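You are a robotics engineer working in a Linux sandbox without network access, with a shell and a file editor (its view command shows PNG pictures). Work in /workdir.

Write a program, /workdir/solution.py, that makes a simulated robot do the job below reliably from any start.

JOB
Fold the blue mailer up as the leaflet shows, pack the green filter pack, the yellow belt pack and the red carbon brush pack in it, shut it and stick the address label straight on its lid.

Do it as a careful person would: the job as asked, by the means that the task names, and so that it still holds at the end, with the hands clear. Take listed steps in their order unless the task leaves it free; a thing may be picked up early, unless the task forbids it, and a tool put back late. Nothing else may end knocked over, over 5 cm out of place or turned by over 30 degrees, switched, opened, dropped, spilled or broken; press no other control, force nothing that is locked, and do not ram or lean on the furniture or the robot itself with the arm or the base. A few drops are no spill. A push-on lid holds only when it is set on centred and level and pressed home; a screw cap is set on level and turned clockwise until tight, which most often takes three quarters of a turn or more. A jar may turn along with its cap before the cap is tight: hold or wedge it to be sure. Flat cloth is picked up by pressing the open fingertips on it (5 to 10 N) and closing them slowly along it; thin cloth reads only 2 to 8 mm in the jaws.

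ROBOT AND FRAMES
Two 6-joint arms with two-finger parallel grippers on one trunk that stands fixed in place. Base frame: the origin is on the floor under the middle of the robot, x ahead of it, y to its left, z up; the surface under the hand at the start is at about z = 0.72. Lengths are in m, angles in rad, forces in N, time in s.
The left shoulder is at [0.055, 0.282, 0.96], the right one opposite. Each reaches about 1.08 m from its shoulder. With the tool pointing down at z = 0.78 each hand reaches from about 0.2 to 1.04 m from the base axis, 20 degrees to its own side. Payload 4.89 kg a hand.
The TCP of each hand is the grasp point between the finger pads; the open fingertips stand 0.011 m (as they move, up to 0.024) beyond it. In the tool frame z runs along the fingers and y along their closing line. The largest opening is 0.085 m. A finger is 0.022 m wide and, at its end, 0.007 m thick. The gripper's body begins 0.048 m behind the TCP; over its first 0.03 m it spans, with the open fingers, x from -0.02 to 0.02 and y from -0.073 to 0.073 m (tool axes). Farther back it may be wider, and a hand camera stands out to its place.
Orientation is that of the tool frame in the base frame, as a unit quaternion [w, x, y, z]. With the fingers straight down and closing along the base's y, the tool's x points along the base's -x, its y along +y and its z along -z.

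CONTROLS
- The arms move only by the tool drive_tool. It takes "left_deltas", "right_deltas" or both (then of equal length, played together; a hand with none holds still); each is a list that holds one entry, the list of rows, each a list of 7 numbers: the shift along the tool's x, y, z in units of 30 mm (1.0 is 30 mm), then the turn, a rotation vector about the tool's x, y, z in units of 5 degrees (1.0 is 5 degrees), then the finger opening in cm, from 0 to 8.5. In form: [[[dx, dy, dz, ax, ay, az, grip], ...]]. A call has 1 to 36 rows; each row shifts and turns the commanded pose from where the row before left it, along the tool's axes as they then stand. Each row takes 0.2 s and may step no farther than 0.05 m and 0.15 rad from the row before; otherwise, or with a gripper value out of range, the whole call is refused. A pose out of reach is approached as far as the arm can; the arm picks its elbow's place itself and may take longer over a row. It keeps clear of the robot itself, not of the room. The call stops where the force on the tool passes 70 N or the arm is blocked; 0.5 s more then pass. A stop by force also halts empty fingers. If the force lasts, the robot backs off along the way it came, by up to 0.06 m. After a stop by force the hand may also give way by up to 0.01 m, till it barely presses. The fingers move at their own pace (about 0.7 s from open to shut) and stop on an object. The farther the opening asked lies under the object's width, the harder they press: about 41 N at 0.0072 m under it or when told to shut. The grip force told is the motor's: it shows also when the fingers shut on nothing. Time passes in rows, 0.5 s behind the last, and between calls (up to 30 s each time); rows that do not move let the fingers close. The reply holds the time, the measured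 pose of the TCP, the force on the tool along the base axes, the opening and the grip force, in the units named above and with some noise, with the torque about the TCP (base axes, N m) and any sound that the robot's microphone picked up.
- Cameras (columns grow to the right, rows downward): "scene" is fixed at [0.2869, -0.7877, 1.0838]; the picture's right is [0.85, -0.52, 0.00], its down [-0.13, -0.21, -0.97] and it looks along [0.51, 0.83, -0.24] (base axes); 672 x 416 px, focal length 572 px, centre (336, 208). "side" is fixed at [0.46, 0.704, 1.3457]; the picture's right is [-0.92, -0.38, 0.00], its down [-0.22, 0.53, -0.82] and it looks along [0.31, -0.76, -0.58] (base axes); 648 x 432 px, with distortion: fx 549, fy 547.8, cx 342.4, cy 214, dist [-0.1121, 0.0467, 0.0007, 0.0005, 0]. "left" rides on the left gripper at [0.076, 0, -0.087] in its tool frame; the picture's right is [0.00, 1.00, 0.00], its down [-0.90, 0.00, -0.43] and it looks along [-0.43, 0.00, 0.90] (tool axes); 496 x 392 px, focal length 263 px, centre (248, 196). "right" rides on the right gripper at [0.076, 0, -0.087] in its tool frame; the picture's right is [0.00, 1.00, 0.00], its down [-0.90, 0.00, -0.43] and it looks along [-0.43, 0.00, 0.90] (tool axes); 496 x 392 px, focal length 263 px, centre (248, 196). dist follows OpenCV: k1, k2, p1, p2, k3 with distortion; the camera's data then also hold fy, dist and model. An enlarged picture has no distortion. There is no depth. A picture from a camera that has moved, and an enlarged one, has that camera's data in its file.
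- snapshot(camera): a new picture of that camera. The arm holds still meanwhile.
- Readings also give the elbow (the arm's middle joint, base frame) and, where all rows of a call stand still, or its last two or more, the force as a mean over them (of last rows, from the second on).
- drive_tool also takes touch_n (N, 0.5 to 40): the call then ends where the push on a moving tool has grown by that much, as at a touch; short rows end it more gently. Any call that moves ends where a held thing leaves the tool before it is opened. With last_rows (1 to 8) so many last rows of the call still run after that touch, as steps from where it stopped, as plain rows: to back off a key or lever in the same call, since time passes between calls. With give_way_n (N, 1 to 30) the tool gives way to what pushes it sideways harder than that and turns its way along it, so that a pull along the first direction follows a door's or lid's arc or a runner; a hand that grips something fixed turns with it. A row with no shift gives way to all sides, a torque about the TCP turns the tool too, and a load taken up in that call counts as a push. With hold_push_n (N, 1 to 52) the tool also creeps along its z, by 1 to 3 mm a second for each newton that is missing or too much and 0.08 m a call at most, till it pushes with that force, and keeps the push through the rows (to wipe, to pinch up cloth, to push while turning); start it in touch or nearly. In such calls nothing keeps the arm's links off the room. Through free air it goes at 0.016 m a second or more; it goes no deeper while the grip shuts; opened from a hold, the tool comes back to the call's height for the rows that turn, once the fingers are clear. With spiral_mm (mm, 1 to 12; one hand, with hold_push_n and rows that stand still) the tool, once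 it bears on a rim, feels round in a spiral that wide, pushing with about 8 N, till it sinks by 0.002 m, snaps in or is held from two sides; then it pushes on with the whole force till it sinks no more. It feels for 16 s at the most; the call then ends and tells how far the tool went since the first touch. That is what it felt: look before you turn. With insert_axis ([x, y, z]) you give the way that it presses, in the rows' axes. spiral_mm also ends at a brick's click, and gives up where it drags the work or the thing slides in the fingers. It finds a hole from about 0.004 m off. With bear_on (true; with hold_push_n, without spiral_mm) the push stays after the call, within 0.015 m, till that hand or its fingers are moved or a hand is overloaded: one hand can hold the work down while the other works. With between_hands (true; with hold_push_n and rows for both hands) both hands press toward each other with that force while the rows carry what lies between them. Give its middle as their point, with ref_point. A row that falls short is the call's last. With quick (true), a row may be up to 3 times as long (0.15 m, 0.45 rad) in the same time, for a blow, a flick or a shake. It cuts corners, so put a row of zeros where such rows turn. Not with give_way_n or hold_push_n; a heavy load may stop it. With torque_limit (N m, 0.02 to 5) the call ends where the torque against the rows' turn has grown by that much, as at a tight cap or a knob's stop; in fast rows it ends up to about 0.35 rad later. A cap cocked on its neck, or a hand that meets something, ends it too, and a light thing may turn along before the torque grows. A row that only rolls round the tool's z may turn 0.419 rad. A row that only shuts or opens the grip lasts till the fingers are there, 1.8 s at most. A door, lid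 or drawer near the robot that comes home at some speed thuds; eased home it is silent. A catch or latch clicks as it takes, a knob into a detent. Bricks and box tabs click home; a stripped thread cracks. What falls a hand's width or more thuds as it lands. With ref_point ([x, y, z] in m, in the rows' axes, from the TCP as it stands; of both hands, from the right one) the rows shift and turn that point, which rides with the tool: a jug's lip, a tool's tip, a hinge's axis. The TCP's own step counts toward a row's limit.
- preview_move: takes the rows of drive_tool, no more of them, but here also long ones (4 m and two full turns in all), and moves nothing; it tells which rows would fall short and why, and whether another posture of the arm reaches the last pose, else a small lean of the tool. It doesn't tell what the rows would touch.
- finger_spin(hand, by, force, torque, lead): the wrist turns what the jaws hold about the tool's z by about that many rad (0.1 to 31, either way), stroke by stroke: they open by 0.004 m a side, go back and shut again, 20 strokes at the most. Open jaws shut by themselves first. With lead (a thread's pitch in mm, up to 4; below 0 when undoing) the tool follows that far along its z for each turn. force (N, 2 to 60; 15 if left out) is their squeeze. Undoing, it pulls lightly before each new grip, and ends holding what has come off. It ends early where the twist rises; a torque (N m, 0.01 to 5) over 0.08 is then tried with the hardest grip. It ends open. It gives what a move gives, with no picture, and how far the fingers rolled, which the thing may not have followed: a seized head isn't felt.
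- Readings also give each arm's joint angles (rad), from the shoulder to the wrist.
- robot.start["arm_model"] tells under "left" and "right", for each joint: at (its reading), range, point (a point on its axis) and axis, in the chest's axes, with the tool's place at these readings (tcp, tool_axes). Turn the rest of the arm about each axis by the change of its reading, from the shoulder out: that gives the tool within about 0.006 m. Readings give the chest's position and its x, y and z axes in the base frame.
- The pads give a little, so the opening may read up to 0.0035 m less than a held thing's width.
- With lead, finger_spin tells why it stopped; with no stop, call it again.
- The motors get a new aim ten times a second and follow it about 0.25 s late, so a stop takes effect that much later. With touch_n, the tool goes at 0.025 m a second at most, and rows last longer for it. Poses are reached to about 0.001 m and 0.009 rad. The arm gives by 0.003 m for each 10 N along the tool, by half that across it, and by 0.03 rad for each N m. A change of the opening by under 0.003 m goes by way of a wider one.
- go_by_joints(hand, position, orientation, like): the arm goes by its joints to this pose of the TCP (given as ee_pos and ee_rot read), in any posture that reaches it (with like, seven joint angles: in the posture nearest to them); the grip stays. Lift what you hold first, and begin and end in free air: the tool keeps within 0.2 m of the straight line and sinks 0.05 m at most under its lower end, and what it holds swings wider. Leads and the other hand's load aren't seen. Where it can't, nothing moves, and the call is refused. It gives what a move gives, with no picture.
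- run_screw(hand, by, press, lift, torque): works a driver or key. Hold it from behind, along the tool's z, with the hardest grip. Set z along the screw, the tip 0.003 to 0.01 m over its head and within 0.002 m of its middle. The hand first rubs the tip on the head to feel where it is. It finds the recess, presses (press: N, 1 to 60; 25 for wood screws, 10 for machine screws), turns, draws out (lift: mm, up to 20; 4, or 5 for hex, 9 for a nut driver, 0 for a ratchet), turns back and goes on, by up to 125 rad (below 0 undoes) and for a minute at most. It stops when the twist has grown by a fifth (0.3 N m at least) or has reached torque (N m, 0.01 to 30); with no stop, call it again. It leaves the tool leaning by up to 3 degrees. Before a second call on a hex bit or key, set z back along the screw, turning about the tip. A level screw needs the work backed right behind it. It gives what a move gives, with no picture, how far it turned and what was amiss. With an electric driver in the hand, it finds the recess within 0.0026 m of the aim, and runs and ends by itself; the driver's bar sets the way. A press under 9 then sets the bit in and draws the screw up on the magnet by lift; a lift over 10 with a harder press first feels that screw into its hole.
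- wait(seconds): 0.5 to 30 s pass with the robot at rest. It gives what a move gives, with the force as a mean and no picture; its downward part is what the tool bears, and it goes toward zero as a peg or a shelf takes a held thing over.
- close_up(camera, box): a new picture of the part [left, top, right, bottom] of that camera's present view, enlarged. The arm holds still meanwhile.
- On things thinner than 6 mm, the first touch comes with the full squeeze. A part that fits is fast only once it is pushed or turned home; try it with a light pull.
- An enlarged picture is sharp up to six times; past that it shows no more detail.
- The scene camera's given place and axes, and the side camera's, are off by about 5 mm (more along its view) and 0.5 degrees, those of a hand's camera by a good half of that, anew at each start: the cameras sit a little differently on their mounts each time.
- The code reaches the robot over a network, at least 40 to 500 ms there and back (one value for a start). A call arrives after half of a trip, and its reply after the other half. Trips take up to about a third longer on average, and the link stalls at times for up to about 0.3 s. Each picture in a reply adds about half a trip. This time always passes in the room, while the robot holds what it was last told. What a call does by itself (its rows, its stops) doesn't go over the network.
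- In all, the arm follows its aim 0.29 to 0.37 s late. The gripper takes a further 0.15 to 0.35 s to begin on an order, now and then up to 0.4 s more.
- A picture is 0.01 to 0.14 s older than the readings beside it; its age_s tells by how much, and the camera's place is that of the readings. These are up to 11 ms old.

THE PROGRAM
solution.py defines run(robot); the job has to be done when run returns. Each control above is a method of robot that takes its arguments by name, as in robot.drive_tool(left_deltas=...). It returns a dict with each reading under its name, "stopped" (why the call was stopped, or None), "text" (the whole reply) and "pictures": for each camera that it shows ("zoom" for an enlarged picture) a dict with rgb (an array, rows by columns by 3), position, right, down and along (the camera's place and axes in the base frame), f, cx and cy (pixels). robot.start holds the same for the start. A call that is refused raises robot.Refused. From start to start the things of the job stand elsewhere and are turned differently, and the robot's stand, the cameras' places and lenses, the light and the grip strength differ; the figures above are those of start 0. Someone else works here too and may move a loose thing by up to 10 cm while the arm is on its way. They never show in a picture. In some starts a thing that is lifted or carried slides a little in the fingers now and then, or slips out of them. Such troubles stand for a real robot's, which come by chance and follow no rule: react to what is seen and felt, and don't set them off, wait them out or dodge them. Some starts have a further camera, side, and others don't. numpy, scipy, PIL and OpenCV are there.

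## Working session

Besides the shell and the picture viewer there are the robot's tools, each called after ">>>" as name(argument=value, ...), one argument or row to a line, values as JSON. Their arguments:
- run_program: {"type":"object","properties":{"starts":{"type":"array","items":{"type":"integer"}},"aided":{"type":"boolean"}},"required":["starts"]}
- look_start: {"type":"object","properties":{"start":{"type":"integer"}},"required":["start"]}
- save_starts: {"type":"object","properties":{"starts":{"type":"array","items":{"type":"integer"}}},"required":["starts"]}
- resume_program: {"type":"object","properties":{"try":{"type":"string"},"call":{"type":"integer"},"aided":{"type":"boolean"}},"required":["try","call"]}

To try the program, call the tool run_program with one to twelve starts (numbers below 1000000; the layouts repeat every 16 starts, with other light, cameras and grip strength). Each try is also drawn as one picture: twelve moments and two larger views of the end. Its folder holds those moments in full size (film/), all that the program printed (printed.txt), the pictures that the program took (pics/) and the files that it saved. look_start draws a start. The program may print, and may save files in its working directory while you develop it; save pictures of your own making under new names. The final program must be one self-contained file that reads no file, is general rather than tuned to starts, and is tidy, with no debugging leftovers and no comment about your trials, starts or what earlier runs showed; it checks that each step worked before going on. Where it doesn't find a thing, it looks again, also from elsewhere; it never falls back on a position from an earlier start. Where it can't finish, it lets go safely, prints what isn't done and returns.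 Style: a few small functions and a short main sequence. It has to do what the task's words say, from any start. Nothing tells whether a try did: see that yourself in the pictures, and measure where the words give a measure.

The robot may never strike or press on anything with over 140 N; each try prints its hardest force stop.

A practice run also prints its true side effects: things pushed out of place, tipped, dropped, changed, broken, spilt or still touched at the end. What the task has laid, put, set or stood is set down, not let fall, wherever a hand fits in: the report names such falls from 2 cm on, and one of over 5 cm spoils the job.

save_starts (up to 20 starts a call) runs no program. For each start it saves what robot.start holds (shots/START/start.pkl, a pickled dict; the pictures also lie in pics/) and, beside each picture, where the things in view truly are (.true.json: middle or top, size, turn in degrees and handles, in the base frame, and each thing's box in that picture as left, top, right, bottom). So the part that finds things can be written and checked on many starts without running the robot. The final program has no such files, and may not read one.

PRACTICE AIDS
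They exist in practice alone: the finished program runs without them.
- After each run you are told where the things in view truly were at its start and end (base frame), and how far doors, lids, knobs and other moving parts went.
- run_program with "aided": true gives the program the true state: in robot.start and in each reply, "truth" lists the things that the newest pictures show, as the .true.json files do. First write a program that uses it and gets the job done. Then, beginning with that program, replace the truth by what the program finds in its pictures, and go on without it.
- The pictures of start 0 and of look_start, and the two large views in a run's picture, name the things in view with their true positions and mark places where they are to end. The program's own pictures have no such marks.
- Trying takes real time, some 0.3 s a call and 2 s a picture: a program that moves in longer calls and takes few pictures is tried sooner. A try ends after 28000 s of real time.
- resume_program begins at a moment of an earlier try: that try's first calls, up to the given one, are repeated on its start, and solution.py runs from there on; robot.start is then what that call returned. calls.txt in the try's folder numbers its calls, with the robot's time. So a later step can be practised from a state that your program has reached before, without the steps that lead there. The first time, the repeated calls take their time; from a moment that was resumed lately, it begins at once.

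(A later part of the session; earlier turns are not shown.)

```bash
cd /workdir && cat src/a_base.py src/b_vision.py
```

```text
"""Fold the blue mailer, pack it, shut it and stick the address label on its lid.

Lengths are in mm, angles in degrees. A pose is that of the fingertips. Unless another frame
is given it is in the mailer's frame: origin on the table under the middle of its floor,
u toward the lid, v to the left, z up. A side is +1 for left and -1 for right.
"""
import re
from typing import NamedTuple

import cv2
import numpy as np
from scipy.ndimage import map_coordinates
from scipy.spatial.transform import Rotation

LEFT, RIGHT = 1, -1
SIDES = (LEFT, RIGHT)
HAND = {LEFT: "left", RIGHT: "right"}
TABLE_HEIGHT = 720.0
ramp = np.interp


class Trouble(Exception):
    """A step has not worked."""


# ---------------------------------------------------------------- geometry

def vec(*values):
    return np.array(values, float)


def sin(angle):
    return np.sin(np.radians(angle))


def cos(angle):
    return np.cos(np.radians(angle))


def rot_u(a):
    return np.array([[1, 0, 0], [0, cos(a), -sin(a)], [0, sin(a), cos(a)]])


def rot_v(a):
    return np.array([[cos(a), 0, sin(a)], [0, 1, 0], [-sin(a), 0, cos(a)]])


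def rot_z(a):
    return np.array([[cos(a), -sin(a), 0], [sin(a), cos(a), 0], [0, 0, 1]])


def wrap(angle, period=360):
    return (angle + period / 2) % period - period / 2


def span(start, end, step):
    return np.linspace(start, end, int(np.ceil(abs(end - start) / step)) + 1)


def lean(u=0, v=0, roll=0):
    """Tool axes: fingers down, rolled about the vertical, the wrist leaning toward +u and +v."""
    return rot_u(-v) @ rot_v(u) @ rot_z(roll) @ np.diag([-1.0, 1.0, -1.0])


def finger_reach(gap):
    """How far the fingertips stand beyond the TCP."""
    return ramp(gap, [0, 20, 40, 60, 85], [23.8, 23.8, 22.4, 19, 10.7])


class Pose(NamedTuple):
    tip: np.ndarray
    axes: np.ndarray
    gap: float = 0
    step: float = 45  # the longest row on the way here

    def by(self, u, v, z):
        return self._replace(tip=self.tip + (u, v, z))

    def back(self, length):
        return self._replace(tip=self.tip - length * self.axes[:, 2])

    def open(self, gap):
        return self._replace(gap=gap)

    def slow(self, step):
        return self._replace(step=step)

    def turned(self, centre, turn):
        return self._replace(tip=centre + turn @ (self.tip - centre), axes=turn @ self.axes)

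    def tcp(self):
        return self.back(finger_reach(self.gap)).tip


class Frame(NamedTuple):
    """An upright frame, given in the robot's base frame."""
    x: float
    y: float
    z: float
    yaw: float

    def world(self, points):
        return np.asarray(points) @ rot_z(self.yaw).T + self[:3]

    def local(self, points):
        return (np.asarray(points) - self[:3]) @ rot_z(self.yaw)

    def shifted(self, u, v, z=0, yaw=0):
        return Frame(*self.world((u, v, z)), self.yaw + yaw)

    def world_pose(self, pose):
        return pose._replace(tip=self.world(pose.tip), axes=rot_z(self.yaw) @ pose.axes)

    def local_pose(self, pose):
        return pose._replace(tip=self.local(pose.tip), axes=rot_z(-self.yaw) @ pose.axes)


# ---------------------------------------------------------------- the things of the job

CARD = 3.0
WALL_U, WALL_V, RIM = 53.7, 98.5, 66.7  # creases round the floor, height of the walls
PACKS = {"green": (82, 50, 18), "red": (58, 36, 18), "yellow": (86, 42, 17)}
LABEL, FEEDER, FEEDER_OFFSET = (70, 90), (118, 120, 75), 48


def rectangle(u0, u1, v0, v1):
    return [(u0, v0), (u1, v0), (u1, v1), (u0, v1)]


def anticlockwise(outline):
    points = np.array(outline, np.float32)
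    points = points if cv2.contourArea(points, oriented=True) > 0 else points[::-1]
    return np.c_[points, np.zeros(len(points))]


def cut_blank():
    """Each panel of the flat blank: its parent, its crease (0: at u, 1: at v), its outline."""
    ear = np.array([(57.3, 95.7), (57.3, 141), (61, 144.7), (99, 144.7), (113.5, 120), (114.7, 95.7)])
    wing = np.array([(120, 87.5), (126, 105), (137, 120), (163, 142.5), (194.5, 142.5), (214, 87.5)])
    tuck = [(221.5, -83), (261, -83), (274, -78), (279, -65), (279, 65), (274, 78), (261, 83), (221.5, 83)]
    panels = {"floor": (None, 0, 0, rectangle(-WALL_U, WALL_U, -WALL_V, WALL_V)),
              "front": ("floor", 0, -WALL_U, rectangle(-116.7, -WALL_U, -95.7, 95.7)),
              "back": ("floor", 0, WALL_U, rectangle(WALL_U, 117.5, -95.7, 95.7)),
              "lid": ("back", 0, 117.5, rectangle(117.5, 221.5, -87.5, 87.5)),
              "tuck": ("lid", 0, 221.5, tuck)}
    for s, name in HAND.items():
        panels[name + " front ear"] = ("front", 1, s * 95.7, ear * (-1, s))
        panels[name + " back ear"] = ("back", 1, s * 95.7, ear * (1, s))
        panels[name + " wing"] = ("lid", 1, s * 87.5, wing * (1, s))
        panels[name + " outer"] = ("floor", 1, s * WALL_V, rectangle(-55.3, 55.3, s * WALL_V, s * 162.2))
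        panels[name + " top"] = (name + " outer", 1, s * 162.2, rectangle(-51, 51, s * 162.2, s * 168.8))
        panels[name + " inner"] = (name + " top", 1, s * 168.8, rectangle(-48.3, 48.3, s * 168.8, s * 230.5))
    return {name: (*panel[:3], anticlockwise(panel[3])) for name, panel in panels.items()}


PANELS = cut_blank()


def folded(angles):
    """Turn and shift that bring each panel's middle plane from the flat blank to its place."""
    places = {None: (np.eye(3), vec(0, 0, CARD / 2))}
    for name, (parent, axis, at, _) in PANELS.items():
        angle = angles.get(name, 0) * np.sign(at)
        turn, pivot = rot_u(angle) if axis else rot_v(-angle), np.eye(3)[axis] * at
        outer, shift = places[parent]
        places[name] = outer @ turn, outer @ (pivot - turn @ pivot) + shift
    return places


def mailer_faces(angles):
    places, half = folded(angles), vec(0, 0, CARD / 2)
    return [face @ places[name][0].T + places[name][1] for name, (*_, outline) in PANELS.items()
            for face in (outline + half, outline[::-1] - half)]


def flat_face(length, width):
    return anticlockwise(rectangle(-length / 2, length / 2, -width / 2, width / 2))


def block_faces(length, width, height):
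    foot = flat_face(length, width)
    top = foot + (0, 0, height)
    return [top] + [np.array([foot[i - 1], foot[i], top[i], top[i - 1]]) for i in range(4)]


def gripper_parts(gap):
    """Corners of convex pieces that enclose the two fingers and the body, from the fingertips."""
    def piece(sections):
        return np.array([(x, y, -h) for xs, ys, h in sections for x in xs for y in ys])
    inner, pad, link = gap / 2 - 1, (-12, 12), (-21, 21)
    parts = [piece([(pad, (inner, inner + 10), -2), (pad, (inner, inner + 18), 8), (pad, (inner, inner + 20), 42)]),
             piece([(link, (inner - 3, 36 + 0.42 * gap), 36), (link, (0, 66 + 0.13 * gap), 66), (link, (0, 70), 108)])]
    return parts + [part * (1, -1, 1) for part in parts] + [piece([((-56, 101), (-45, 45), h) for h in (88, 320)])]


# ---------------------------------------------------------------- vision

COLOURS = {  # hue, how far off it may be, least and most saturation, least value
    "blue": (218, 22, 0.3, 1, 0.08), "green": (135, 45, 0.22, 1, 0.1), "red": (0, 15, 0.4, 1, 0.15),
    "yellow": (49, 12, 0.6, 1, 0.25), "white": (0, 180, 0, 0.2, 0.5)}
MOUNT_SPREAD = vec(3, 3, 3, 0.3, 0.3, 0.3)
COARSE = 6


class View:
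    """A hand camera's picture at twice its size, with what the grippers hide marked off."""

    def __init__(self, picture, side, mount, hands):
        self.side, self.mount = side, mount
        self.place = 1000 * np.array(picture["position"], float)
        self.axes = np.array([picture[key] for key in ("right", "down", "along")], float)
        self.focal, self.centre = 2 * picture["f"], 2 * vec(picture["cx"], picture["cy"]) - 0.5
        smooth = cv2.GaussianBlur(picture["rgb"].astype(np.float32) / 255, (0, 0), 0.6)
        self.rgb = cv2.resize(smooth, None, fx=2, fy=2)
        self.hsv = cv2.cvtColor(self.rgb, cv2.COLOR_RGB2HSV)
        self.seen = np.ones(self.rgb.shape[:2], np.uint8)
        for owner, pose in hands.items():
            for part in gripper_parts(pose.gap)[:4 if owner == side else None]:
                corners = self.project(pose.tip + part @ pose.axes.T).clip(-9999, 9999).astype(np.int32)
                cv2.fillConvexPoly(self.seen, cv2.convexHull(corners), 0)
        self.seen = cv2.erode(self.seen, np.ones((13, 13), np.uint8), borderValue=0)
        self.maps = {}

    def camera(self, mount=None):
        """Place and axes, put right for the way the camera sits on its mount."""
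        mount = self.mount if mount is None else mount
        return self.place + mount[:3] @ self.axes, Rotation.from_rotvec(np.radians(mount[3:])).as_matrix() @ self.axes

    def project(self, points, mount=None):
        place, axes = self.camera(mount)
        local = (points - place) @ axes.T
        return self.centre + self.focal * local[:, :2] / np.maximum(local[:, 2:], 10)

    def on_level(self, pixels, z):
        place, axes = self.camera()
        rays = np.c_[(pixels - self.centre) / self.focal, np.ones(len(pixels))] @ axes
        return place + rays * (z - place[2]) / np.minimum(rays[:, 2:], -0.05)

    def mask(self, colour):
        """Where the colour is, the distance to its border, and a coarse vote for or against it."""
        if colour not in self.maps:
            hue, slack, pale, strong, dark = COLOURS[colour]
            h, s, v = cv2.split(self.hsv)
            mask = ((abs(wrap(h - hue)) <= slack) & (s >= pale) & (s <= strong) & (v >= dark)).astype(np.uint8)
            mask = cv2.morphologyEx(mask, cv2.MORPH_CLOSE, cv2.getStructuringElement(cv2.MORPH_ELLIPSE, (9, 9)))
            if colour != "blue":
                cv2.drawContours(mask, cv2.findContours(mask, cv2.RETR_EXTERNAL, cv2.CHAIN_APPROX_NONE)[0], -1, 1, -1)
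            border = cv2.distanceTransform(1 - mask, cv2.DIST_L2, 5) - cv2.distanceTransform(mask, cv2.DIST_L2, 5)
            vote = cv2.blur((2.0 * mask - 1) * self.seen, (COARSE, COARSE))[::COARSE, ::COARSE]
            self.maps[colour] = mask, cv2.GaussianBlur(border, (0, 0), 1), vote
        return self.maps[colour]

    def patches(self, colour, z):
        """Middle, area and direction of each patch of the colour, taken to lie at the height z."""
        for contour in cv2.findContours(self.mask(colour)[0] * self.seen, cv2.RETR_EXTERNAL, cv2.CHAIN_APPROX_SIMPLE)[0]:
            if cv2.contourArea(contour) > 150:
                outline = self.on_level(contour[:, 0], z)[:, :2].astype(np.float32)
                middle, _, angle = cv2.minAreaRect(outline)
                yield middle, cv2.contourArea(outline), angle

    def draw(self, faces, shrink=1):
        """Silhouette of the faces, their corners in the picture, and which of them look this way."""
        corners = np.split(self.project(np.vstack(faces)), np.cumsum([len(face) for face in faces])[:-1])
        facing = [cv2.contourArea(polygon.astype(np.float32), oriented=True) < 0 for polygon in corners]
        canvas = np.zeros_like(self.seen[::shrink, ::shrink])
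        for polygon, shown in zip(corners, facing):
            if shown:
                cv2.fillPoly(canvas, [(polygon * 16 / shrink).astype(np.int32)], 1, shift=4)
        return canvas, corners, facing

    def outline(self, faces):
        """Weights that turn the faces' corners into points along the seen part of the silhouette."""
        canvas, corners, facing = self.draw(faces)
        first, weights = 0, []
        for polygon, shown in zip(corners, facing):
            for i in range(len(polygon) * shown):
                edge = polygon[i] - polygon[i - 1]
                length = np.hypot(*edge)
                share = (np.arange(4, min(length, 2000) - 3, 8) / max(length, 1))[:, None]
                points = polygon[i - 1] + share * edge
                beyond = sum(sample(canvas, points + vec(-edge[1], edge[0]) / max(length, 1) * out) for out in (3, 7, 11))
                share = share[(beyond == 0) & (sample(self.seen, points) > 0)]
                rows = np.zeros((len(share), sum(map(len, faces))))
                rows[:, [first + i, first + (i - 1) % len(polygon)]] = np.hstack([share, 1 - share])
                weights.append(rows)
            first += len(polygon)
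        return np.vstack(weights + [np.zeros((0, first))])


def sample(image, pixels, order=0, beyond="constant"):
    return map_coordinates(image, pixels.T[::-1], order=order, mode=beyond)


def placed(faces):
    """A shape whose four parameters are the frame that these faces stand in."""
    return lambda x: [Frame(*x).world(face) for face in faces]


def cover(views, colour, faces):
    """Coarse pixels of the silhouette that have the colour, less those that do not."""
    return sum((view.draw(faces, COARSE)[0] * view.mask(colour)[2]).sum() for view in views)


def climb(views, colour, shape, x, steps):
    """Step the parameters, ever more finely, while that covers the colour better."""
    x = np.array(x, float)
    best = cover(views, colour, shape(x))
    for scale in (4, 2, 1):
        moves = [sign * scale * row for row in np.diag(steps) if row.any() for sign in (1, -1)]
        for _ in range(15):
            score, k = max((cover(views, colour, shape(x + move)), k) for k, move in enumerate(moves))
            if score <= best:
                break
            best, x = score, x + moves[k]
    return best, x


def refine(views, colour, shape, x, spread, calibrate=False):
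    """Fit the shape's silhouette to the colour's border; also gives the share of it that matches.

    The spread tells how far each parameter may be off. With calibrate the mounts are fitted too.
    """
    n, mounts = len(x), {view.side: view.mount for view in views} if calibrate else {}
    guess = np.concatenate([x, [0], *mounts.values()])
    spread = np.concatenate([spread, [2], *[MOUNT_SPREAD] * len(mounts)])
    x = guess.copy()

    def misses(x):
        corners, trial = np.vstack(shape(x[:n])), dict(zip(mounts, x[n + 1:].reshape(-1, 6)))
        return np.concatenate([sample(view.mask(colour)[1], view.project(rim @ corners, trial.get(view.side)), 1, "nearest")
                               for view, rim in zip(views, rims)]) - x[n]

    for tolerance in (10, 5, 2.5, 1.5):
        rims = [view.outline(shape(x[:n])) for view in views]
        for _ in range(3):
            miss = misses(x)
            slopes = np.stack([(misses(x + 0.05 * row) - miss) / 0.05 for row in np.diag(spread)], 1)
            weighted = slopes.T / (1 + (miss / tolerance) ** 2) ** 2 / 9
            x -= spread * np.linalg.solve(weighted @ slopes + np.eye(len(x)), weighted @ miss + (x - guess) / spread)
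    for mount, fitted in zip(mounts.values(), x[n + 1:].reshape(-1, 6)):
        mount[:] = fitted
    return x[:n], np.count_nonzero(abs(misses(x)) < 3) / max(len(miss), 12)


def find(views, colour, faces, z, areas, turns, allowed=lambda frame: True):
    """Frames, the best first, in which the faces explain a patch of the colour."""
    shape, top, found = placed(faces), z + np.vstack(faces)[:, 2].max(), []
    for view in views:
        for middle, area, angle in view.patches(colour, top):
            if areas[0] < area < areas[1] and allowed(Frame(*middle, z, angle)):
                step = np.sqrt(areas[1]) / 60
                fits = [climb(views, colour, shape, (*middle, z, angle + turn), (step, step, 0, 2)) for turn in turns]
                found.append(max(fits, key=lambda fit: fit[0]))
    for _, x in sorted(found, key=lambda fit: -fit[0]):
        x, match = refine(views, colour, shape, x, (10, 10, 0.5, 10))
        if match > 0.55:
            yield Frame(*x[:3], wrap(x[3]))


def find_blank(views):
    return next(find(views, "blue", mailer_faces({}), TABLE_HEIGHT, (15000, 150000), range(0, 360, 45)), None)


def find_pack(views, colour, z, allowed):
    length, width, height = PACKS[colour]
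    areas = (0.3 * length * width, 2.5 * length * width)
    return next(find(views, colour, block_faces(length, width, height), z, areas, (0, 90), allowed), None)


def find_label(views, z, allowed):
    """The label's frame on its feeder, u from the free edge toward the dark feeder."""
    area = LABEL[0] * LABEL[1]
    for frame in find(views, "white", [flat_face(*LABEL)], z, (0.4 * area, 1.6 * area), (0, 90), allowed):
        for label in (frame, frame.shifted(0, 0, 0, 180)):
            top = label.world([(u, v, 0) for u in span(44, 90, 8) for v in span(-45, 45, 10)])
            dark = [sample(view.hsv[..., 2], pixels)[sample(view.seen, pixels) > 0] < 0.4
                    for view in views for pixels in [view.project(top)]]
            if np.concatenate(dark + [np.zeros(3)]).mean() > 0.7:
                return label._replace(yaw=wrap(label.yaw))
    return None


def find_table_edge(views, box):
    """A frame on the table's edge before the blank, u pointing onto the table."""
    warmth = [np.maximum(view.rgb[..., 0] - view.rgb[..., 2], 0) for view in views]
    depths = span(-280, -40, 2)
    grid = np.array([(u, v, 0) for u in depths for v in span(-400, 400, 10)])

    def drop(turn):
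        total = 0
        for view, warm in zip(views, warmth):
            pixels = view.project(box.shifted(0, 0, 0, turn).world(grid))
            wood, seen = (sample(image, pixels).reshape(len(depths), -1) for image in (warm, view.seen))
            total = total + ((wood[2:] - wood[:-2]) * seen[2:] * seen[:-2]).sum(1)
        return total.max(), depths[total.argmax() + 1], turn

    strength, depth, turn = max(map(drop, span(-48, 48, 0.5)))
    if strength < 3:
        raise Trouble("the table's edge was not found")
    return box.shifted(0, 0, 0, turn).shifted(depth, 0)
```

```bash
cd /workdir && cat src/c_motion.py src/d_survey.py src/z_main.py build.sh devfoot.py extra.py
```

```text
# ---------------------------------------------------------------- motion

ROW_TURN = 0.14


def stepped(start, path):
    """The path cut into poses that lie one row apart."""
    poses = []
    for end in path:
        turn = Rotation.from_matrix(start.axes.T @ end.axes).as_rotvec()
        shift = end.tcp() - start.tcp()
        count = int(max(1, np.ceil(np.linalg.norm(shift) / end.step), np.ceil(np.linalg.norm(turn) / ROW_TURN)))
        for share in np.arange(1, count + 1) / count:
            axes = start.axes @ Rotation.from_rotvec(turn * share).as_matrix()
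            poses.append(end._replace(tip=start.tcp() + shift * share + axes[:, 2] * finger_reach(end.gap), axes=axes))
        start = end
    return poses


def rows_for(start, poses):
    rows = []
    for a, b in zip([start] + poses, poses):
        turn = Rotation.from_matrix(a.axes.T @ b.axes).as_rotvec(degrees=True)
        rows.append([float(x) for x in (*a.axes.T @ (b.tcp() - a.tcp()) / 30, *turn / 5, b.gap / 10)])
    return rows


class Cell:
    """The robot, and what is known about the things before it."""

    def __init__(self, robot):
        self.robot, self.reading, self.heard = robot, robot.start, ""
        self.aim = {side: self.hand(side) for side in SIDES}
        self.mounts = {side: np.zeros(6) for side in SIDES}
        self.box = self.table = self.label = None
        self.angles, self.packs = {}, {}

    def gap(self, side):
        return float(np.clip(1000 * self.reading[HAND[side] + "_finger_gap"], 0, 85))

    def force(self, side):
        return np.array(self.reading[HAND[side] + "_ft_force"], float)

    def hand(self, side, gap=None):
        """The measured pose in the base frame."""
        gap = self.gap(side) if gap is None else gap
        axes = Rotation.from_quat(np.roll(self.reading[HAND[side] + "_ee_rot"], -1)).as_matrix()
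        return Pose(1000 * np.array(self.reading[HAND[side] + "_ee_pos"]) + axes[:, 2] * finger_reach(gap), axes, gap)

    def where(self, side, frame=None):
        return (frame or self.box).local_pose(self.aim[side]).slow(45)

    def settle(self, *sides):
        """Take the measured pose as the commanded one: after a stop, or in free air."""
        for side in sides:
            self.aim[side] = self.hand(side, self.aim[side].gap)

    def move(self, side, *path, **options):
        return self.move_both({side: path}, **options)

    def move_both(self, paths, frame=None, rest=0, **options):
        """Follow the paths together and rest for some rows; False if a touch has ended it."""
        paths = {side: [(frame or self.box).world_pose(pose) for pose in path] for side, path in paths.items()}
        for _ in range(12):
            paths = {side: stepped(self.aim[side], path) for side, path in paths.items()}
            count, rest = max(map(len, paths.values())) + rest, 0
            paths = {side: path + path[-1:] * (count - len(path)) for side, path in paths.items()}
            rows = {HAND[side] + "_deltas": [rows_for(self.aim[side], path[:36])] for side, path in paths.items()}
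            self.reading = self.robot.drive_tool(**rows, **options)
            self.heard += "".join(line for line in self.reading["text"].splitlines() if line.startswith("heard"))
            stop = self.reading["stopped"] or ""
            row = re.search(r"row (\d+)", stop)
            done = int(row[1]) if row else min(count, 36)
            self.aim.update({side: path[done - 1] for side, path in paths.items()})
            if stop:
                self.settle(*paths)
                if "as much as was asked" in stop:
                    return False
                if "left the tool" not in stop:
                    self.settle(*SIDES)
                    raise Trouble(stop)
                done -= 1
            if done == count:
                return True
            paths = {side: path[done:] for side, path in paths.items()}
        raise Trouble("a move was stopped again and again")

    def views(self, *sides, pictures=None):
        hands = {side: self.hand(side) for side in SIDES}
        return [View((pictures or self.robot.snapshot(camera=HAND[side])["pictures"])[HAND[side]], side, self.mounts[side], hands)
                for side in sides]

    def look_from(self, poses, frame=None):
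        self.move_both({side: [pose] for side, pose in poses.items()}, frame, rest=1)
        self.settle(*poses)
        return self.views(*poses)


# ---------------------------------------------------------------- looking round

def lookout(side, which=0):
    """Places over the table from which a hand's camera sees the mailer and its own side."""
    tip, axes = [((-20, 185, 255), (0, 12, 0)), ((20, 170, 250), (0, 8, -90)), ((70, 260, 270), (-25, 0, 0)),
                 ((-70, 330, 300), (-10, -10, 0))][which]
    return Pose(vec(*tip) * (1, side, 1), lean(axes[0], side * axes[1], side * axes[2]), 85)


def look_round(cell, which, frame):
    return cell.look_from({side: lookout(side, which) for side in SIDES}, frame)


def on_table(cell):
    def allowed(frame):
        u, v, _ = cell.table.local(frame[:3])
        return -10 < u < 520 and abs(v) < 540
    return allowed


def survey(cell):
    """Find the blank, the table's edge and the loose things, and calibrate the hand cameras."""
    views = cell.views(*SIDES, pictures=cell.robot.start["pictures"])
    ahead = Frame((cell.aim[LEFT].tip[0] + cell.aim[RIGHT].tip[0]) / 2, 0, TABLE_HEIGHT, 0)
    for which in (0, 2, 3, None):
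        cell.box = find_blank(views)
        if cell.box:
            break
        if which is None:
            raise Trouble("the mailer was not found")
        views = look_round(cell, which, ahead)
    near = look_round(cell, 0, cell.box._replace(yaw=np.clip(cell.box.yaw, -15, 15)))
    cell.table = find_table_edge(near, cell.box)
    square = cell.box._replace(yaw=cell.table.yaw)
    views = near + look_round(cell, 1, square) + look_round(cell, 2, square)
    x, match = refine(views, "blue", placed(mailer_faces({})), cell.box, (10, 10, 5, 5), calibrate=True)
    if match < 0.7:
        raise Trouble("the mailer does not lie as it was first seen")
    cell.box = Frame(*x)
    cell.table = find_table_edge(near, cell.box)
    cell.label = find_label(views, cell.box.z + FEEDER[2], on_table(cell))
    cell.packs = {colour: find_pack(views, colour, cell.box.z, on_table(cell)) for colour in PACKS}


JOB = [("find the things", survey)]


def run(robot):
    cell = Cell(robot)
    for name, step in JOB:
        step(cell)
# build.sh [LAST [RESUME]] : dev solution.py; main.py is the tidy program. /workdir/extra.py is appended when there
cd /workdir; cat src/*.py > main.py; (cat main.py devfoot.py; echo "LAST=${1:-None}; RESUME=${2:-None}"; cat extra.py 2>/dev/null) > solution.py; python3 -m py_compile solution.py

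# ======== development harness (not part of the final program)
import pickle, glob, time, sys, traceback
np.set_printoptions(precision=1, suppress=True, linewidth=200)
LOG = open('log.txt', 'w'); T0 = time.time()
def log(*a): print(*a, file=LOG); LOG.flush()
def short(n): return ''.join(w[0] for w in n.split()).upper()+('g' if 'wing' in n else '')
class Spy:
    def __init__(s, robot):
        s.r = robot; s.start = robot.start; s.Refused = robot.Refused; s.n = 0; s.T = {}; s.cell = None; s.t = 0; s.shots = 0; s.truth(robot.start)
    def truth(s, st):
        for t in st.get('truth') or []: s.T[t['name']] = t; t['n'] = s.n
    def __getattr__(s, name):
        def call(**k):
            out = getattr(s.r, name)(**k); s.n += 1; s.truth(out); c = s.cell
            fr = [f for f in traceback.extract_stack()[:-1] if f.name not in ('move', 'move_both', 'look_from', 'views', '<listcomp>', '<lambda>', '<dictcomp>')]
            tag = f'{fr[-2].name}>{fr[-1].name}:{fr[-1].lineno}'
            if name == 'snapshot':
                pickle.dump(dict(picture=out['pictures'][k['camera']], reading={a: b for a, b in c.reading.items() if a not in ('pictures', 'truth', 'arm_model')}, truth=out.get('truth'), state=state(c), tag=tag, camera=k['camera']), open(f'snap_{s.n:03d}.pkl', 'wb'))
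            if 't' in out:
                old = c.reading; c.reading = out; s.t = out['t']
                extra = [l[:110] for l in out['text'].split('\n') if not l.startswith(('t:', 'left_', 'right_', 'chest', 'left joints', 'right joints', 'stops so far'))]
                f = c.box or Frame(0, 0, 720, 0)
                log(f"#{s.n} t={out['t']:.0f} {tag}", *[f"{HAND[h][0].upper()}{f.local(c.hand(h).tip)} F{rot_z(-f.yaw)@c.force(h)} g{c.gap(h):.1f}" for h in SIDES if HAND[h]+'_deltas' in k or np.linalg.norm(c.force(h)) > 6], *extra)
                c.reading = old
            return out
        return call
    def report(s, what=''):
        c = s.cell; m = s.T.get('blue mailer'); o = f'   == {what} #{s.n} real {time.time()-T0:.0f} box {np.array(c.box) if c.box else None} ' + ' '.join(f'{short(k)}={v:.0f}' for k, v in c.angles.items())
        if m and c.box:
            o += f"\n      TRUE off {c.box.local(np.array(m['centre'])*1000)-(0,0,1.5)} yaw {wrap(m['yaw']+90-c.box.yaw):.1f} tilt {m['tilt']} " + ' '.join(sorted(f"{short(n[12:])}={t['now']:.0f}" for n, t in s.T.items() if 'now' in t and s.n-t['n'] < 2 and abs(t['now']) > 2.5))
        log(o)
def state(c): return pickle.loads(pickle.dumps({k: plain(v) for k, v in c.__dict__.items() if k not in ('robot', 'reading')}))
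def plain(v):
    if isinstance(v, (Frame, Pose)): return (type(v).__name__, tuple(v))
    if isinstance(v, dict): return {k: plain(x) for k, x in v.items()}
    return v
def unplain(v):
    if isinstance(v, tuple) and len(v) == 2 and isinstance(v[0], str) and v[0] in ('Frame', 'Pose'): return globals()[v[0]](*v[1])
    if isinstance(v, dict): return {k: unplain(x) for k, x in v.items()}
    return v
def run(robot):
    global SPY
    SPY = spy = Spy(robot); marks = {}; first = 0
    if RESUME:
        marks = pickle.load(open(glob.glob(f'/workdir/runs/{RESUME[0]:03d}*/marks.pkl')[0], 'rb')); first = RESUME[1]
        cell = Cell.__new__(Cell); spy.n, st, cell.reading = marks[first]; cell.__dict__.update(unplain(st)); cell.robot = spy
    else: cell = Cell(spy)
    spy.cell = cell
    for i, (name, step) in list(enumerate(JOB))[first:LAST]:
        marks[i] = (spy.n, state(cell), {a: b for a, b in cell.reading.items() if a not in ('pictures', 'truth', 'arm_model')}); pickle.dump(marks, open('marks.pkl', 'wb'))
        log(f'STEP {i} {name} (call {spy.n})')
        try: step(cell)
        except Exception:
            log('FAILED', traceback.format_exc()[-900:]); spy.report('failed'); spy.snapshot(camera='left'); spy.snapshot(camera='right'); spy.report('failed'); print('failed at', i, name); return
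        spy.report(name)
    marks[LAST or len(JOB)] = (spy.n, state(cell), {a: b for a, b in cell.reading.items() if a not in ('pictures', 'truth', 'arm_model')}); pickle.dump(marks, open('marks.pkl', 'wb'))
    extra(cell, spy)
def extra(cell, spy): pass
def extra(cell, spy):
    T=spy.T; l=cell.label; tl=T.get('address label')
    log('mounts',cell.mounts[1][:3],(cell.mounts[1][3:]*10),cell.mounts[-1][:3],(cell.mounts[-1][3:]*10),'table',np.array(cell.table))
    log('label',l and (l.local(np.array(tl['centre'])*1000),round(float(wrap(tl['yaw']+90-l.yaw)),1)),[p and p.local(np.array(T[n]['centre'])*1000)[:2] for n in ('green filter pack','red carbon brush pack','yellow belt pack') for p in [cell.packs[n.split()[0]]]])
    c=spy.start['pictures']['scene']; P=cell.table.world((500,0,150))/1000-c['position']; z=P@c['along']; u=c['cx']+c['f']*(P@c['right'])/z; v=c['cy']+c['f']*(P@c['down'])/z; H,W=c['rgb'].shape[:2]; k=c['f']*0.24/z
    spy.close_up(camera='scene',box=[int(max(0,u-k*1.2)),int(max(0,v-k*.8)),int(min(W,u+k*1.2)),int(min(H,v+k*.8))])
```

```bash
cd /workdir && cat steps.py paths.py
```

```text
from paths import front_pose,back_pose,ear_pose,side_pose,roll_pose,straddle,pinch_pose,wing_pose,tuck_pose,lid_pose,corner,shut_pose,brace_pose,V,I,span,Z
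HAND={1:'left',-1:'right'}; SC=dict(refit=False,cams=('scene',))
def cm(w): return (w[0],w[1],w[2]/10,*w[3:])
def go(d,h,ws,**k): d.move(**{h:[cm(w) for w in ws]},**k)
def off(w,*x,g=None): return (w[0]+V(*x),w[1],w[2] if g is None else g)
def turned(w,c,M,dz=0): return (V(*c)+M@(w[0]-V(*c))+Z*dz,M@w[1],w[2])
def now(d,h): t,R,g=d.aim(h); return (t,R,g*10)
def drag(d,du):
    R=lean(0,0); d.move(left=[((10,20,60),R,8),((10,20,8),R,8)])
    d.move(left=((10,20,8),R,8),pad=5,kw=dict(hold_push_n=10),tag='push')
    d.move(left=((10+du,20,8),R),step=0.006,pad=1,kw=dict(hold_push_n=10),tag='drag'); d.cmd['left']=d.meas('left'); d.rise('left',30)
def press_down(d,h,w):
    rep=[]; dz=4
    for k in range(4):
        go(d,h,[(*off(w,0,0,-dz),0.003)],pad=2); e=d.tip(h)[2]-w[0][2]; rep.append(f'{dz:.0f}:{e:.1f}{np.round(d.F(h),1)}')
        if e<0.8: break
        dz+=min(e*1.3,6)
    go(d,h,[off(w,0,0,-dz)],pad=7); log('   press',*rep)
def front(d):
    d.hold('left',(64,25),lean(0,35,-90),6.5,F=25,z=25)
    w=front_pose(-5); top=(V(-9,-50,47),lean(0,-8),0)
    go(d,'right',[off(w,-35,0,120),off(w,-35,0,0),w]+[front_pose(a) for a in span(-5,130,7)]+[(*top,0.006)],pad=1,tag='front')
    press_down(d,'right',off(top,3,0,-11.5)); d.look(p=(-20,0,30),half=0.11,**SC)
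    go(d,'right',[(*top,0.006)]+[front_pose(x) for x in span(130,95,10)]+[(*off(front_pose(95),-25,0,0),0.008),off(front_pose(95),-25,0,50)]); d.rise('left',130)
def pinch(d,sv):
    w=pinch_pose(sv); go(d,HAND[sv],[off(w,0,sv*15,60,g=45),off(w,0,0,0,g=45),off(w,0,0,0,g=20),off(w,0,0,0,g=20),off(w,0,0,0,g=10),w,w],pad=3,tag='pinch'); return w
def unpinch(d,sv):
    w=pinch_pose(sv); go(d,HAND[sv],[off(w,0,0,0,g=35)]*4+[off(w,0,sv*18,70,g=35)])
def back(d):
    w=back_pose(16,v=64); go(d,'left',[(V(100,150,130),w[1],0),off(w,0,70,90)])
    p=pinch(d,-1); T=lambda a:turned(p,(0,-165,0),rx(a))
    go(d,'right',[T(a) for a in span(0,17,3)],pad=1,tag='tilt'); d.look(p=(80,0,40),half=0.2,**SC)
    go(d,'left',[off(w,0,50,0),(*w,0.012)],pad=1)
    go(d,'right',[T(a) for a in span(17,0,3)]); unpinch(d,-1); d.look(p=(80,0,40),half=0.2,**SC)
    d.hold('right',(-8,-20),lean(-13,0),8,F=25,z=85)
    go(d,'left',[back_pose(a,v=I(a,[16,50],[64,71])) for a in span(16,98,6)],pad=4,tag='arc')
    go(d,'left',[back_pose(a) for a in span(98,36,10)]); d.look(p=(60,0,70),half=0.2,**SC)
    d.rise('right',100); d.move(right=((0,-215,100),lean(0,0,90),6.5)); d.hold('right',(0,-215),lean(0,0,90),6.5,F=25,z=25)
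    over=[back_pose(a) for a in span(70,132,6)]+[back_pose(133,r,I(r,[76,165],[30,71])) for r in span(181,76,18)]
    go(d,'left',[back_pose(a) for a in span(36,70,8)]+over,pad=1,tag='over')
    press_down(d,'left',back_pose(152,60,30)); d.look(p=(20,0,50),half=0.14,**SC)
    go(d,'left',over[::-1]+[off(over[0],0,60,20),off(over[0],-100,130,20)])
    d.rise('right',110); d.look(p=(0,0,60),half=0.2)
def ears(d,sv):
    h=HAND[sv]; E=lambda a:ear_pose(1,sv,a); L=dict(p=(0,sv*80,45),half=0.1,**SC)
    go(d,h,[off(E(-28),0,sv*60,50),off(E(-28),0,sv*30,5)]+[E(a) for a in span(-28,170,9)],pad=8,tag='back ear')
    go(d,h,[E(a) for a in span(170,70,14)]+[off(E(70),-25,sv*40,60)]); d.look(**L)
    E=lambda a:ear_pose(-1,sv,a)
    go(d,h,[off(E(-35),0,0,50)]+[E(a) for a in span(-35,170,10)],pad=8,tag='front ear')
    go(d,h,[E(a) for a in span(170,75,14)]+[off(E(75),0,0,60)]); d.look(**L)
def nudge(d,sv):
    R=lean(0,sv*10); go(d,HAND[sv],[(V(0,sv*190,240),R,0),(V(150,sv*170,260),R,0),(V(150,sv*60,260),R,0),(V(150,sv*60,200),R,0),(V(48,sv*60,208),R,0,0.012),(V(48,sv*60,208),R,0),(V(85,sv*60,208),R,0,0.012),(V(85,sv*60,260),R,0),(V(0,sv*190,260),R,0)])
    d.look(p=(0,sv*60,60),half=0.13,**SC)
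def side(d,sv):
    h=HAND[sv]; o=HAND[-sv]; p=pinch_pose(-sv); T=lambda a:turned(p,(0,-sv*98.5,0),rx(sv*a)); w=side_pose(sv,12); L=dict(p=(0,sv*110,50),half=0.12,**SC)
    go(d,h,[off(w,-55,0,80)]); go(d,o,[T(a) for a in span(0,9.5,2)],pad=2,tag='tilt')
    go(d,h,[off(w,-45,0,0),(*w,0.01)],pad=1); d.look(**L)
    go(d,o,[T(a) for a in span(9.5,0,2)],tag='level')
    go(d,h,[side_pose(sv,a) for a in span(12,100,5)]+[roll_pose(sv,b) for b in span(110,180,5)],pad=2,tag='roll'); d.look(**L)
def lock(d,sv):
    h=HAND[sv]; L=dict(p=(0,sv*90,45),half=0.08,**SC)
    go(d,h,[(*straddle(sv,50),0.007)]+[straddle(sv,g) for g in (45,40,35,30,25,21) for _ in (0,1)],pad=0,tag='pinch')
    go(d,h,[straddle(sv,g,z) for g,z in ((18,29),(15,26),(12,23),(9,20),(6,18))for _ in (0,1)],pad=2,tag='pinch'); d.look(**L)
    w=straddle(sv,9,18); go(d,h,[(w[0],w[1],0)],pad=4,tag='pinch0'); d.look(**L)
    top=(V(-6,sv*93.5,74),lean(-8,0),0)
    go(d,h,[straddle(sv,g,18) for g in (14,14,14,20,25)]+[straddle(sv,25,80)]+[off(top,0,0,6)]*3,tag='open'); d.look(**L)
    go(d,h,[top,(*off(top,0,0,-18),0.003)],pad=2,tag='seat')
    go(d,h,[off(top,0,0,0),off(top,-10,sv*40,60)]); d.look(**L)
PACKS={'green filter pack':(50,-1),'red carbon brush pack':(36,1),'yellow belt pack':(42,0)}
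def pack(d,name):
    w,sv=PACKS[name]; R0=lean(-10,0); h='left'
    go(d,h,[(V(-20,190,130),R0,w+28)])
    for k in range(4):
        t=d.T[name]; p=d.M(t['centre']); psi=(t['yaw']-np.degrees(np.arctan2(d.R[1,0],d.R[0,0]))+90)%180-90
        g=(V(p[0],p[1],9.5),rz(psi)@R0,w+28)
        go(d,h,[off(g,0,0,100),off(g,0,0,30)],pad=2); d.snap('left')
        if np.linalg.norm(d.M(d.T[name]['centre'])-p)<3: break
        go(d,h,[off(g,0,0,100)]); d.snap('left')
    go(d,h,[(*g,0.012)]+[off(g,0,0,0,g=w-9)]*2,pad=3,tag='grip')
    v0={-1:-14,1:24,0:7}[sv]; q=(V(4,v0,12.5),R0,w-9)
    go(d,h,[off(g,0,0,95,g=w-9),(V(-5,190,105),R0,w-9),off(q,-9,0,95),off(q,0,0,12)],pad=1,tag='carry')
    go(d,h,[(*off(q,0,0,-4),0.003)],kw=dict(touch_n=4),tag='set')
    q=now(d,h); go(d,h,[off(q,0,0,0,g=w+5)]*4+[off(q,0,0,30,g=w+5)],tag='free')
    if sv:
        a=(V(4,v0-sv*(w/2+17),8),R0,0); b=(V(4,sv*(79-w-12),8),R0,0)
        go(d,h,[off(a,0,0,28),off(a,0,0,28),off(a,0,0,28),a,(*b,0.008),b,off(b,0,-sv*8,0),off(a,0,0,30)],tag='shove')
    go(d,h,[(V(-15,0,120),R0,80)]); d.look(p=(0,0,30),half=0.12,refit=False,cams=('left',))
    log('     pack at',np.round(d.M(d.T[name]['centre']),1),d.T[name]['yaw'],[np.round(d.M(d.T[n]['centre'])[1],1) for n in PACKS])
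def wing(d,sv,top=150):
    h=HAND[sv]; E=lambda a:wing_pose(sv,a)
    go(d,h,[off(E(-22),-60,sv*90,30),off(E(-22),0,sv*50,15)]+[E(a) for a in span(-22,top,9)],pad=8,tag='wing'); d.look(p=(40,0,110),half=0.13,**SC)
    go(d,h,[E(a) for a in span(top,65,14)]+[off(E(65),-40,sv*50,40)]); d.look(p=(40,0,110),half=0.13,**SC)
def tuck(d,sv=-1):
    h=HAND[sv]; w=tuck_pose(0); L=dict(p=(30,0,150),half=0.14,**SC)
    go(d,h,[(V(-20,sv*170,260),w[1],60),off(w,6,0,60,g=60),off(w,6,0,0,g=60)]+[off(w,0,0,0,g=g) for g in(40,25,15,8,0,0)],pad=2,tag='tuck grip'); d.look(**L)
    go(d,h,[tuck_pose(T) for T in span(0,65,6)],pad=1,tag='turn'); d.look(**L)
    go(d,h,[tuck_pose(T) for T in span(65,125,4)],pad=6,tag='push'); d.look(**L)
    w=tuck_pose(125); go(d,h,[(*off(w,-15,0,25),0.008),(*off(w,-60,0,45),0.01),off(w,-70,0,90)]); d.look(**L)
def lid(d,sv=-1):
    h=HAND[sv]; o=HAND[-sv]; L=dict(p=(0,0,90),half=0.13,**SC)
    w=brace_pose(-sv)
    s=lid_pose(60,50); first=(corner(98)+V(-32,sv*-15,-12),lean(10,0,-sv*90),85)
    go(d,h,[off(first,0,0,90),first]+[(corner(E)+V(-32,sv*-15,-12),first[1],85) for E in span(98,68,5)]+[s],pad=1,tag='lid 60'); d.look(**L)
    P=lambda t:lid_pose(I(t,[0,.4,.8,1],[60,45,35,26]),I(t,[0,.8,1],[50,118,116]))
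    go(d,h,[P(t) for t in span(0,.6,.05)],pad=1,tag='tuck'); d.look(**L)
    go(d,h,[P(t) for t in span(.6,1,.04)],pad=1,tag='tuck in'); d.look(**L)
    go(d,h,[shut_pose(E) for E in span(26,8,1.5)],pad=2,tag='lower'); d.look(**L)
    R=lean(0,0,-sv*90); top=(V(-32,0,66.8),R,0)
    go(d,h,[off(shut_pose(8),0,0,25)]+[off(top,0,0,40)]*4+[off(top,0,0,22)]); d.look(**L)
    go(d,h,[(*off(top,0,0,-6),0.003)],pad=6,tag='shut'); d.look(**L)
    go(d,h,[(*off(top,0,0,15),0.004),off(top,0,sv*60,100)]); go(d,o,[off(w,0,-sv*30,70)]); d.look(**L); d.wait(5); d.look(**L)
def brace(d,sv):
    w=brace_pose(sv); go(d,HAND[sv],[off(w,0,sv*70,60),off(w,0,sv*8,15),off(w,0,0,6),off(w,0,0,6),(*off(w,0,0,-12),0.003)],pad=1,tag='brace')
def label_frame(d):
    l=d.T['address label']; return d.M(l['centre']),rz(l['yaw']+90-np.degrees(np.arctan2(d.R[1,0],d.R[0,0])))
def take_label(d,lam=62):
    c,M=label_frame(d); R=M@lean(-lam,0,90); w=(c+M@V(-21,0,0),R,30); ax=-R[:,2]; L=dict(p=c,half=0.06,refit=False,cams=('scene','side'))
    go(d,'right',[(V(-40,-130,200),lean(0,0,90),30)]); d.look(**L); log(d.T['address label'])
    go(d,'right',[off(w,*(ax*60+Z*30)),off(w,*(ax*35))],pad=1,tag='before'); d.cmd['right']=d.meas('right'); d.look(**L); d.snap('right')
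    go(d,'right',[(*w,0.01)],tag='at'); d.look(**L)
    go(d,'right',[off(w,0,0,0,g=g) for g in (20,12,6,0)],pad=3,tag='pinch'); d.look(**L); log(d.T['address label'])
    w=off(w,0,0,0,g=0)
    for dz in (10,25,50,80):
        go(d,'right',[(*off(w,0,0,dz),0.004)],tag='peel'); d.look(**{**L,'half':0.08}); log(d.T['address label'])
def flap(c,M,v0,th,r=10,g=0): return (c+M@V(-11.7-r*C(th),v0,r*S(th)),M@lean(th-90,0,90),g)
def peel(d,v0,h='right'):
    d.zoom(d.M(d.T['address label']['centre']),0.06); c,M=label_frame(d); c[2]=75.5; s=np.sign(v0)
    A=lambda th,r=10,g=0:flap(c,M,v0,th,r,g)
    go(d,h,[off(A(25,60,24),0,0,30),A(25,45,24)],pad=1); d.cmd[h]=d.meas(h)
    go(d,h,[(*A(25,10,24),0.01)],pad=1); go(d,h,[A(25,10,g) for g in (24,18,12,6,0)],pad=3)
    T=lambda a,dz=0:turned(A(25),c+M@V(0,s*22.5,0),M@rx(s*a)@M.T,dz)
    go(d,h,[T(a) for a in span(0,30,5)]+[T(30,3),T(30,6),T(30,10),T(30,16),T(30,25),T(30,45),T(30,70),T(0,100)],pad=2,tag='peeled')
from geo import *
I=np.interp; V=lambda *a:np.array(a,float)
def front_pose(a,v=-50):
    R=lean(I(a,[45,100],[-45,0]),np.sign(v)*8); up=-R[:,2]; n=V(S(a),0,C(a)); e=V(-C(a),0,S(a)); H=V(-53.7,v,1.5)-1.5*n
    if a<45: return (H+63*e-18*up+11*R[:,0],R,0)
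    return (H+(45 if a<90 else 45/S(a))*e+11*R[:,0],R,0)
def back_pose(a,r=181,v=71):
    R=lean(I(a,[10,70],[-5,10]),I(a,[100,130],[50,45])); n=V(-S(a),0,C(a)); e=V(C(a),0,S(a))
    p=poke(V(53.7,v,1.5)+r*e-1.5*n,n,R,e)
    return (p-n*I(a,[0,90],[16,0]),R,0)
def ear_pose(su,sv,a):
    m=V(-su,0,0); Y=V(0,sv,0); e=Y*C(a)+m*S(a); n=m*C(a)-Y*S(a)
    if su>0:
        A=[-15,5,25,45,105,125,145,162]; R=lean(I(a,A,[10,-3,-13,-20,-20,-25,-30,-33]),sv*I(a,A,[54,50,50,45,45,35,26,24])); r,z=I(a,[-15,25],[36,39]),19
    else: R=lean(I(a,[0,90],[-10,0]),sv*8); r,z=32,36
    p=poke(V(su*53.7,sv*95.7,z)+e*r-n*1.5,n,R,e); p[2]=z
    return (p,R,0)
def side_pose(sv,a):
    R=lean(I(a,[20,75],[-45,-8]),sv*I(a,[15,50,100],[0,15,5]))
    r=I(a,[15,40,65,100],[112,120,118,110]); off=I(a,[20,100],[10,8])
    return (V(I(a,[50,95],[-39,-8]),sv*(98.5+r*C(a)+off*S(a)),1.5+r*S(a)-off*C(a)),R,0)
def roll_pose(sv,b):
    R=lean(-8,sv*I(b,[110,150],[5,0])); g=I(b,[110,165],[0,50])
    return (V(-6,sv*(93+47*C(b)+2*S(b)),65.2+47*S(b)-2*C(b))+sv*R[:,1]*(g/2+6.5),R,g)
def straddle(sv,g,z=32): return (V(-6,sv*(101.5-g/2),z),lean(-8,0),g)
def pinch_pose(sv,z=33,v=50): return (V(-53.7,sv*v,z),lean(0,sv*15,-sv*90),0)
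def wing_pose(sv,a):
    e=V(-S(a),sv*C(a),0); n=V(-C(a),-sv*S(a),0)
    R=lean(I(a,[-15,30,150],[10,-10,-28]),sv*I(a,[90,150],[50,30]))
    p=poke(V(I(a,[-20,0,30,70,130],[66,58,48,55,69]),sv*87.5,117)+e*42-n*1.5,n,R,e); p[2]=117
    return (p,R,0)
def brace_pose(sv): return (V(-4,sv*104,64),lean(0,sv*26,-sv*90),62)
HINGE=V(53.7,0,65.3)
def corner(E): return HINGE+104*V(-C(E),0,S(E))
def tuck_pose(T,sv=-1,E=94):
    """pinch on the tuck, turned by T from upright; beyond 65 the upper fingertip pushes on"""
    lam=min(T,65); R=lean(-lam,0,-sv*90); g=I(T,[65,85],[0,40]); c=corner(E)+V(0,sv*30,0)
    return (c+I(T,[65,100],[28,36])*V(-S(T),0,C(T))+V(C(lam),0,-S(lam))*0-V(-C(lam),0,-S(lam))*(-g/2),R,g)
def lid_pose(E,T,sv=-1,sa=33,sb=36):
    """fingertips on lid and tuck either side of their corner"""
    c=corner(E)+V(0,sv*-15,0); A=c+sa*V(C(E),0,-S(E))+1.5*V(S(E),0,C(E)); t=T-E
    B=c+sb*V(-C(t),0,-S(t))+1.5*V(-S(t),0,C(t)); d=A-B
    return ((A+B)/2,lean(-np.degrees(np.arctan2(d[2],d[0])),0,-sv*90),np.linalg.norm(d))
def shut_pose(E,sv=-1):
    R=lean(-I(E,[17,26],[10,34]),0,-sv*90); g=I(E,[17,26],[48,40]); x=R[:,1]*np.sign(R[0,1])
    return (corner(E)+V(0,sv*-15,0)+33*V(C(E),0,-S(E))+1.5*V(S(E),0,C(E))-x*g/2,R,g)
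if __name__=='__main__':
    A={'front':88,'back':86}
    for s_ in 'LR': A.update({s_+k:90 for k in('fe','be','out','top','in')})
    print('wing'); sim([wing_pose(1,a) for a in span(-20,150,9)],A,['Lwing'],['Lwing'],every=2)
    A.update(Lwing=85,Rwing=85)
    print('tuck'); sim([tuck_pose(T) for T in span(70,125,5)],{**A,'tuck':60},['tuck'],['tuck'],every=2)
    for E,T in((80,50),(60,55),(50,70),(40,100),(33,118),(26,116)):
        w=lid_pose(E,T); print(E,T,w[0],round(w[2]),round(np.degrees(np.arcsin(-w[1][0,2]))),clear({**A,'back':90,'lid':90-E,'tuck':max(T,70)},*w,('lid','tuck')))
```

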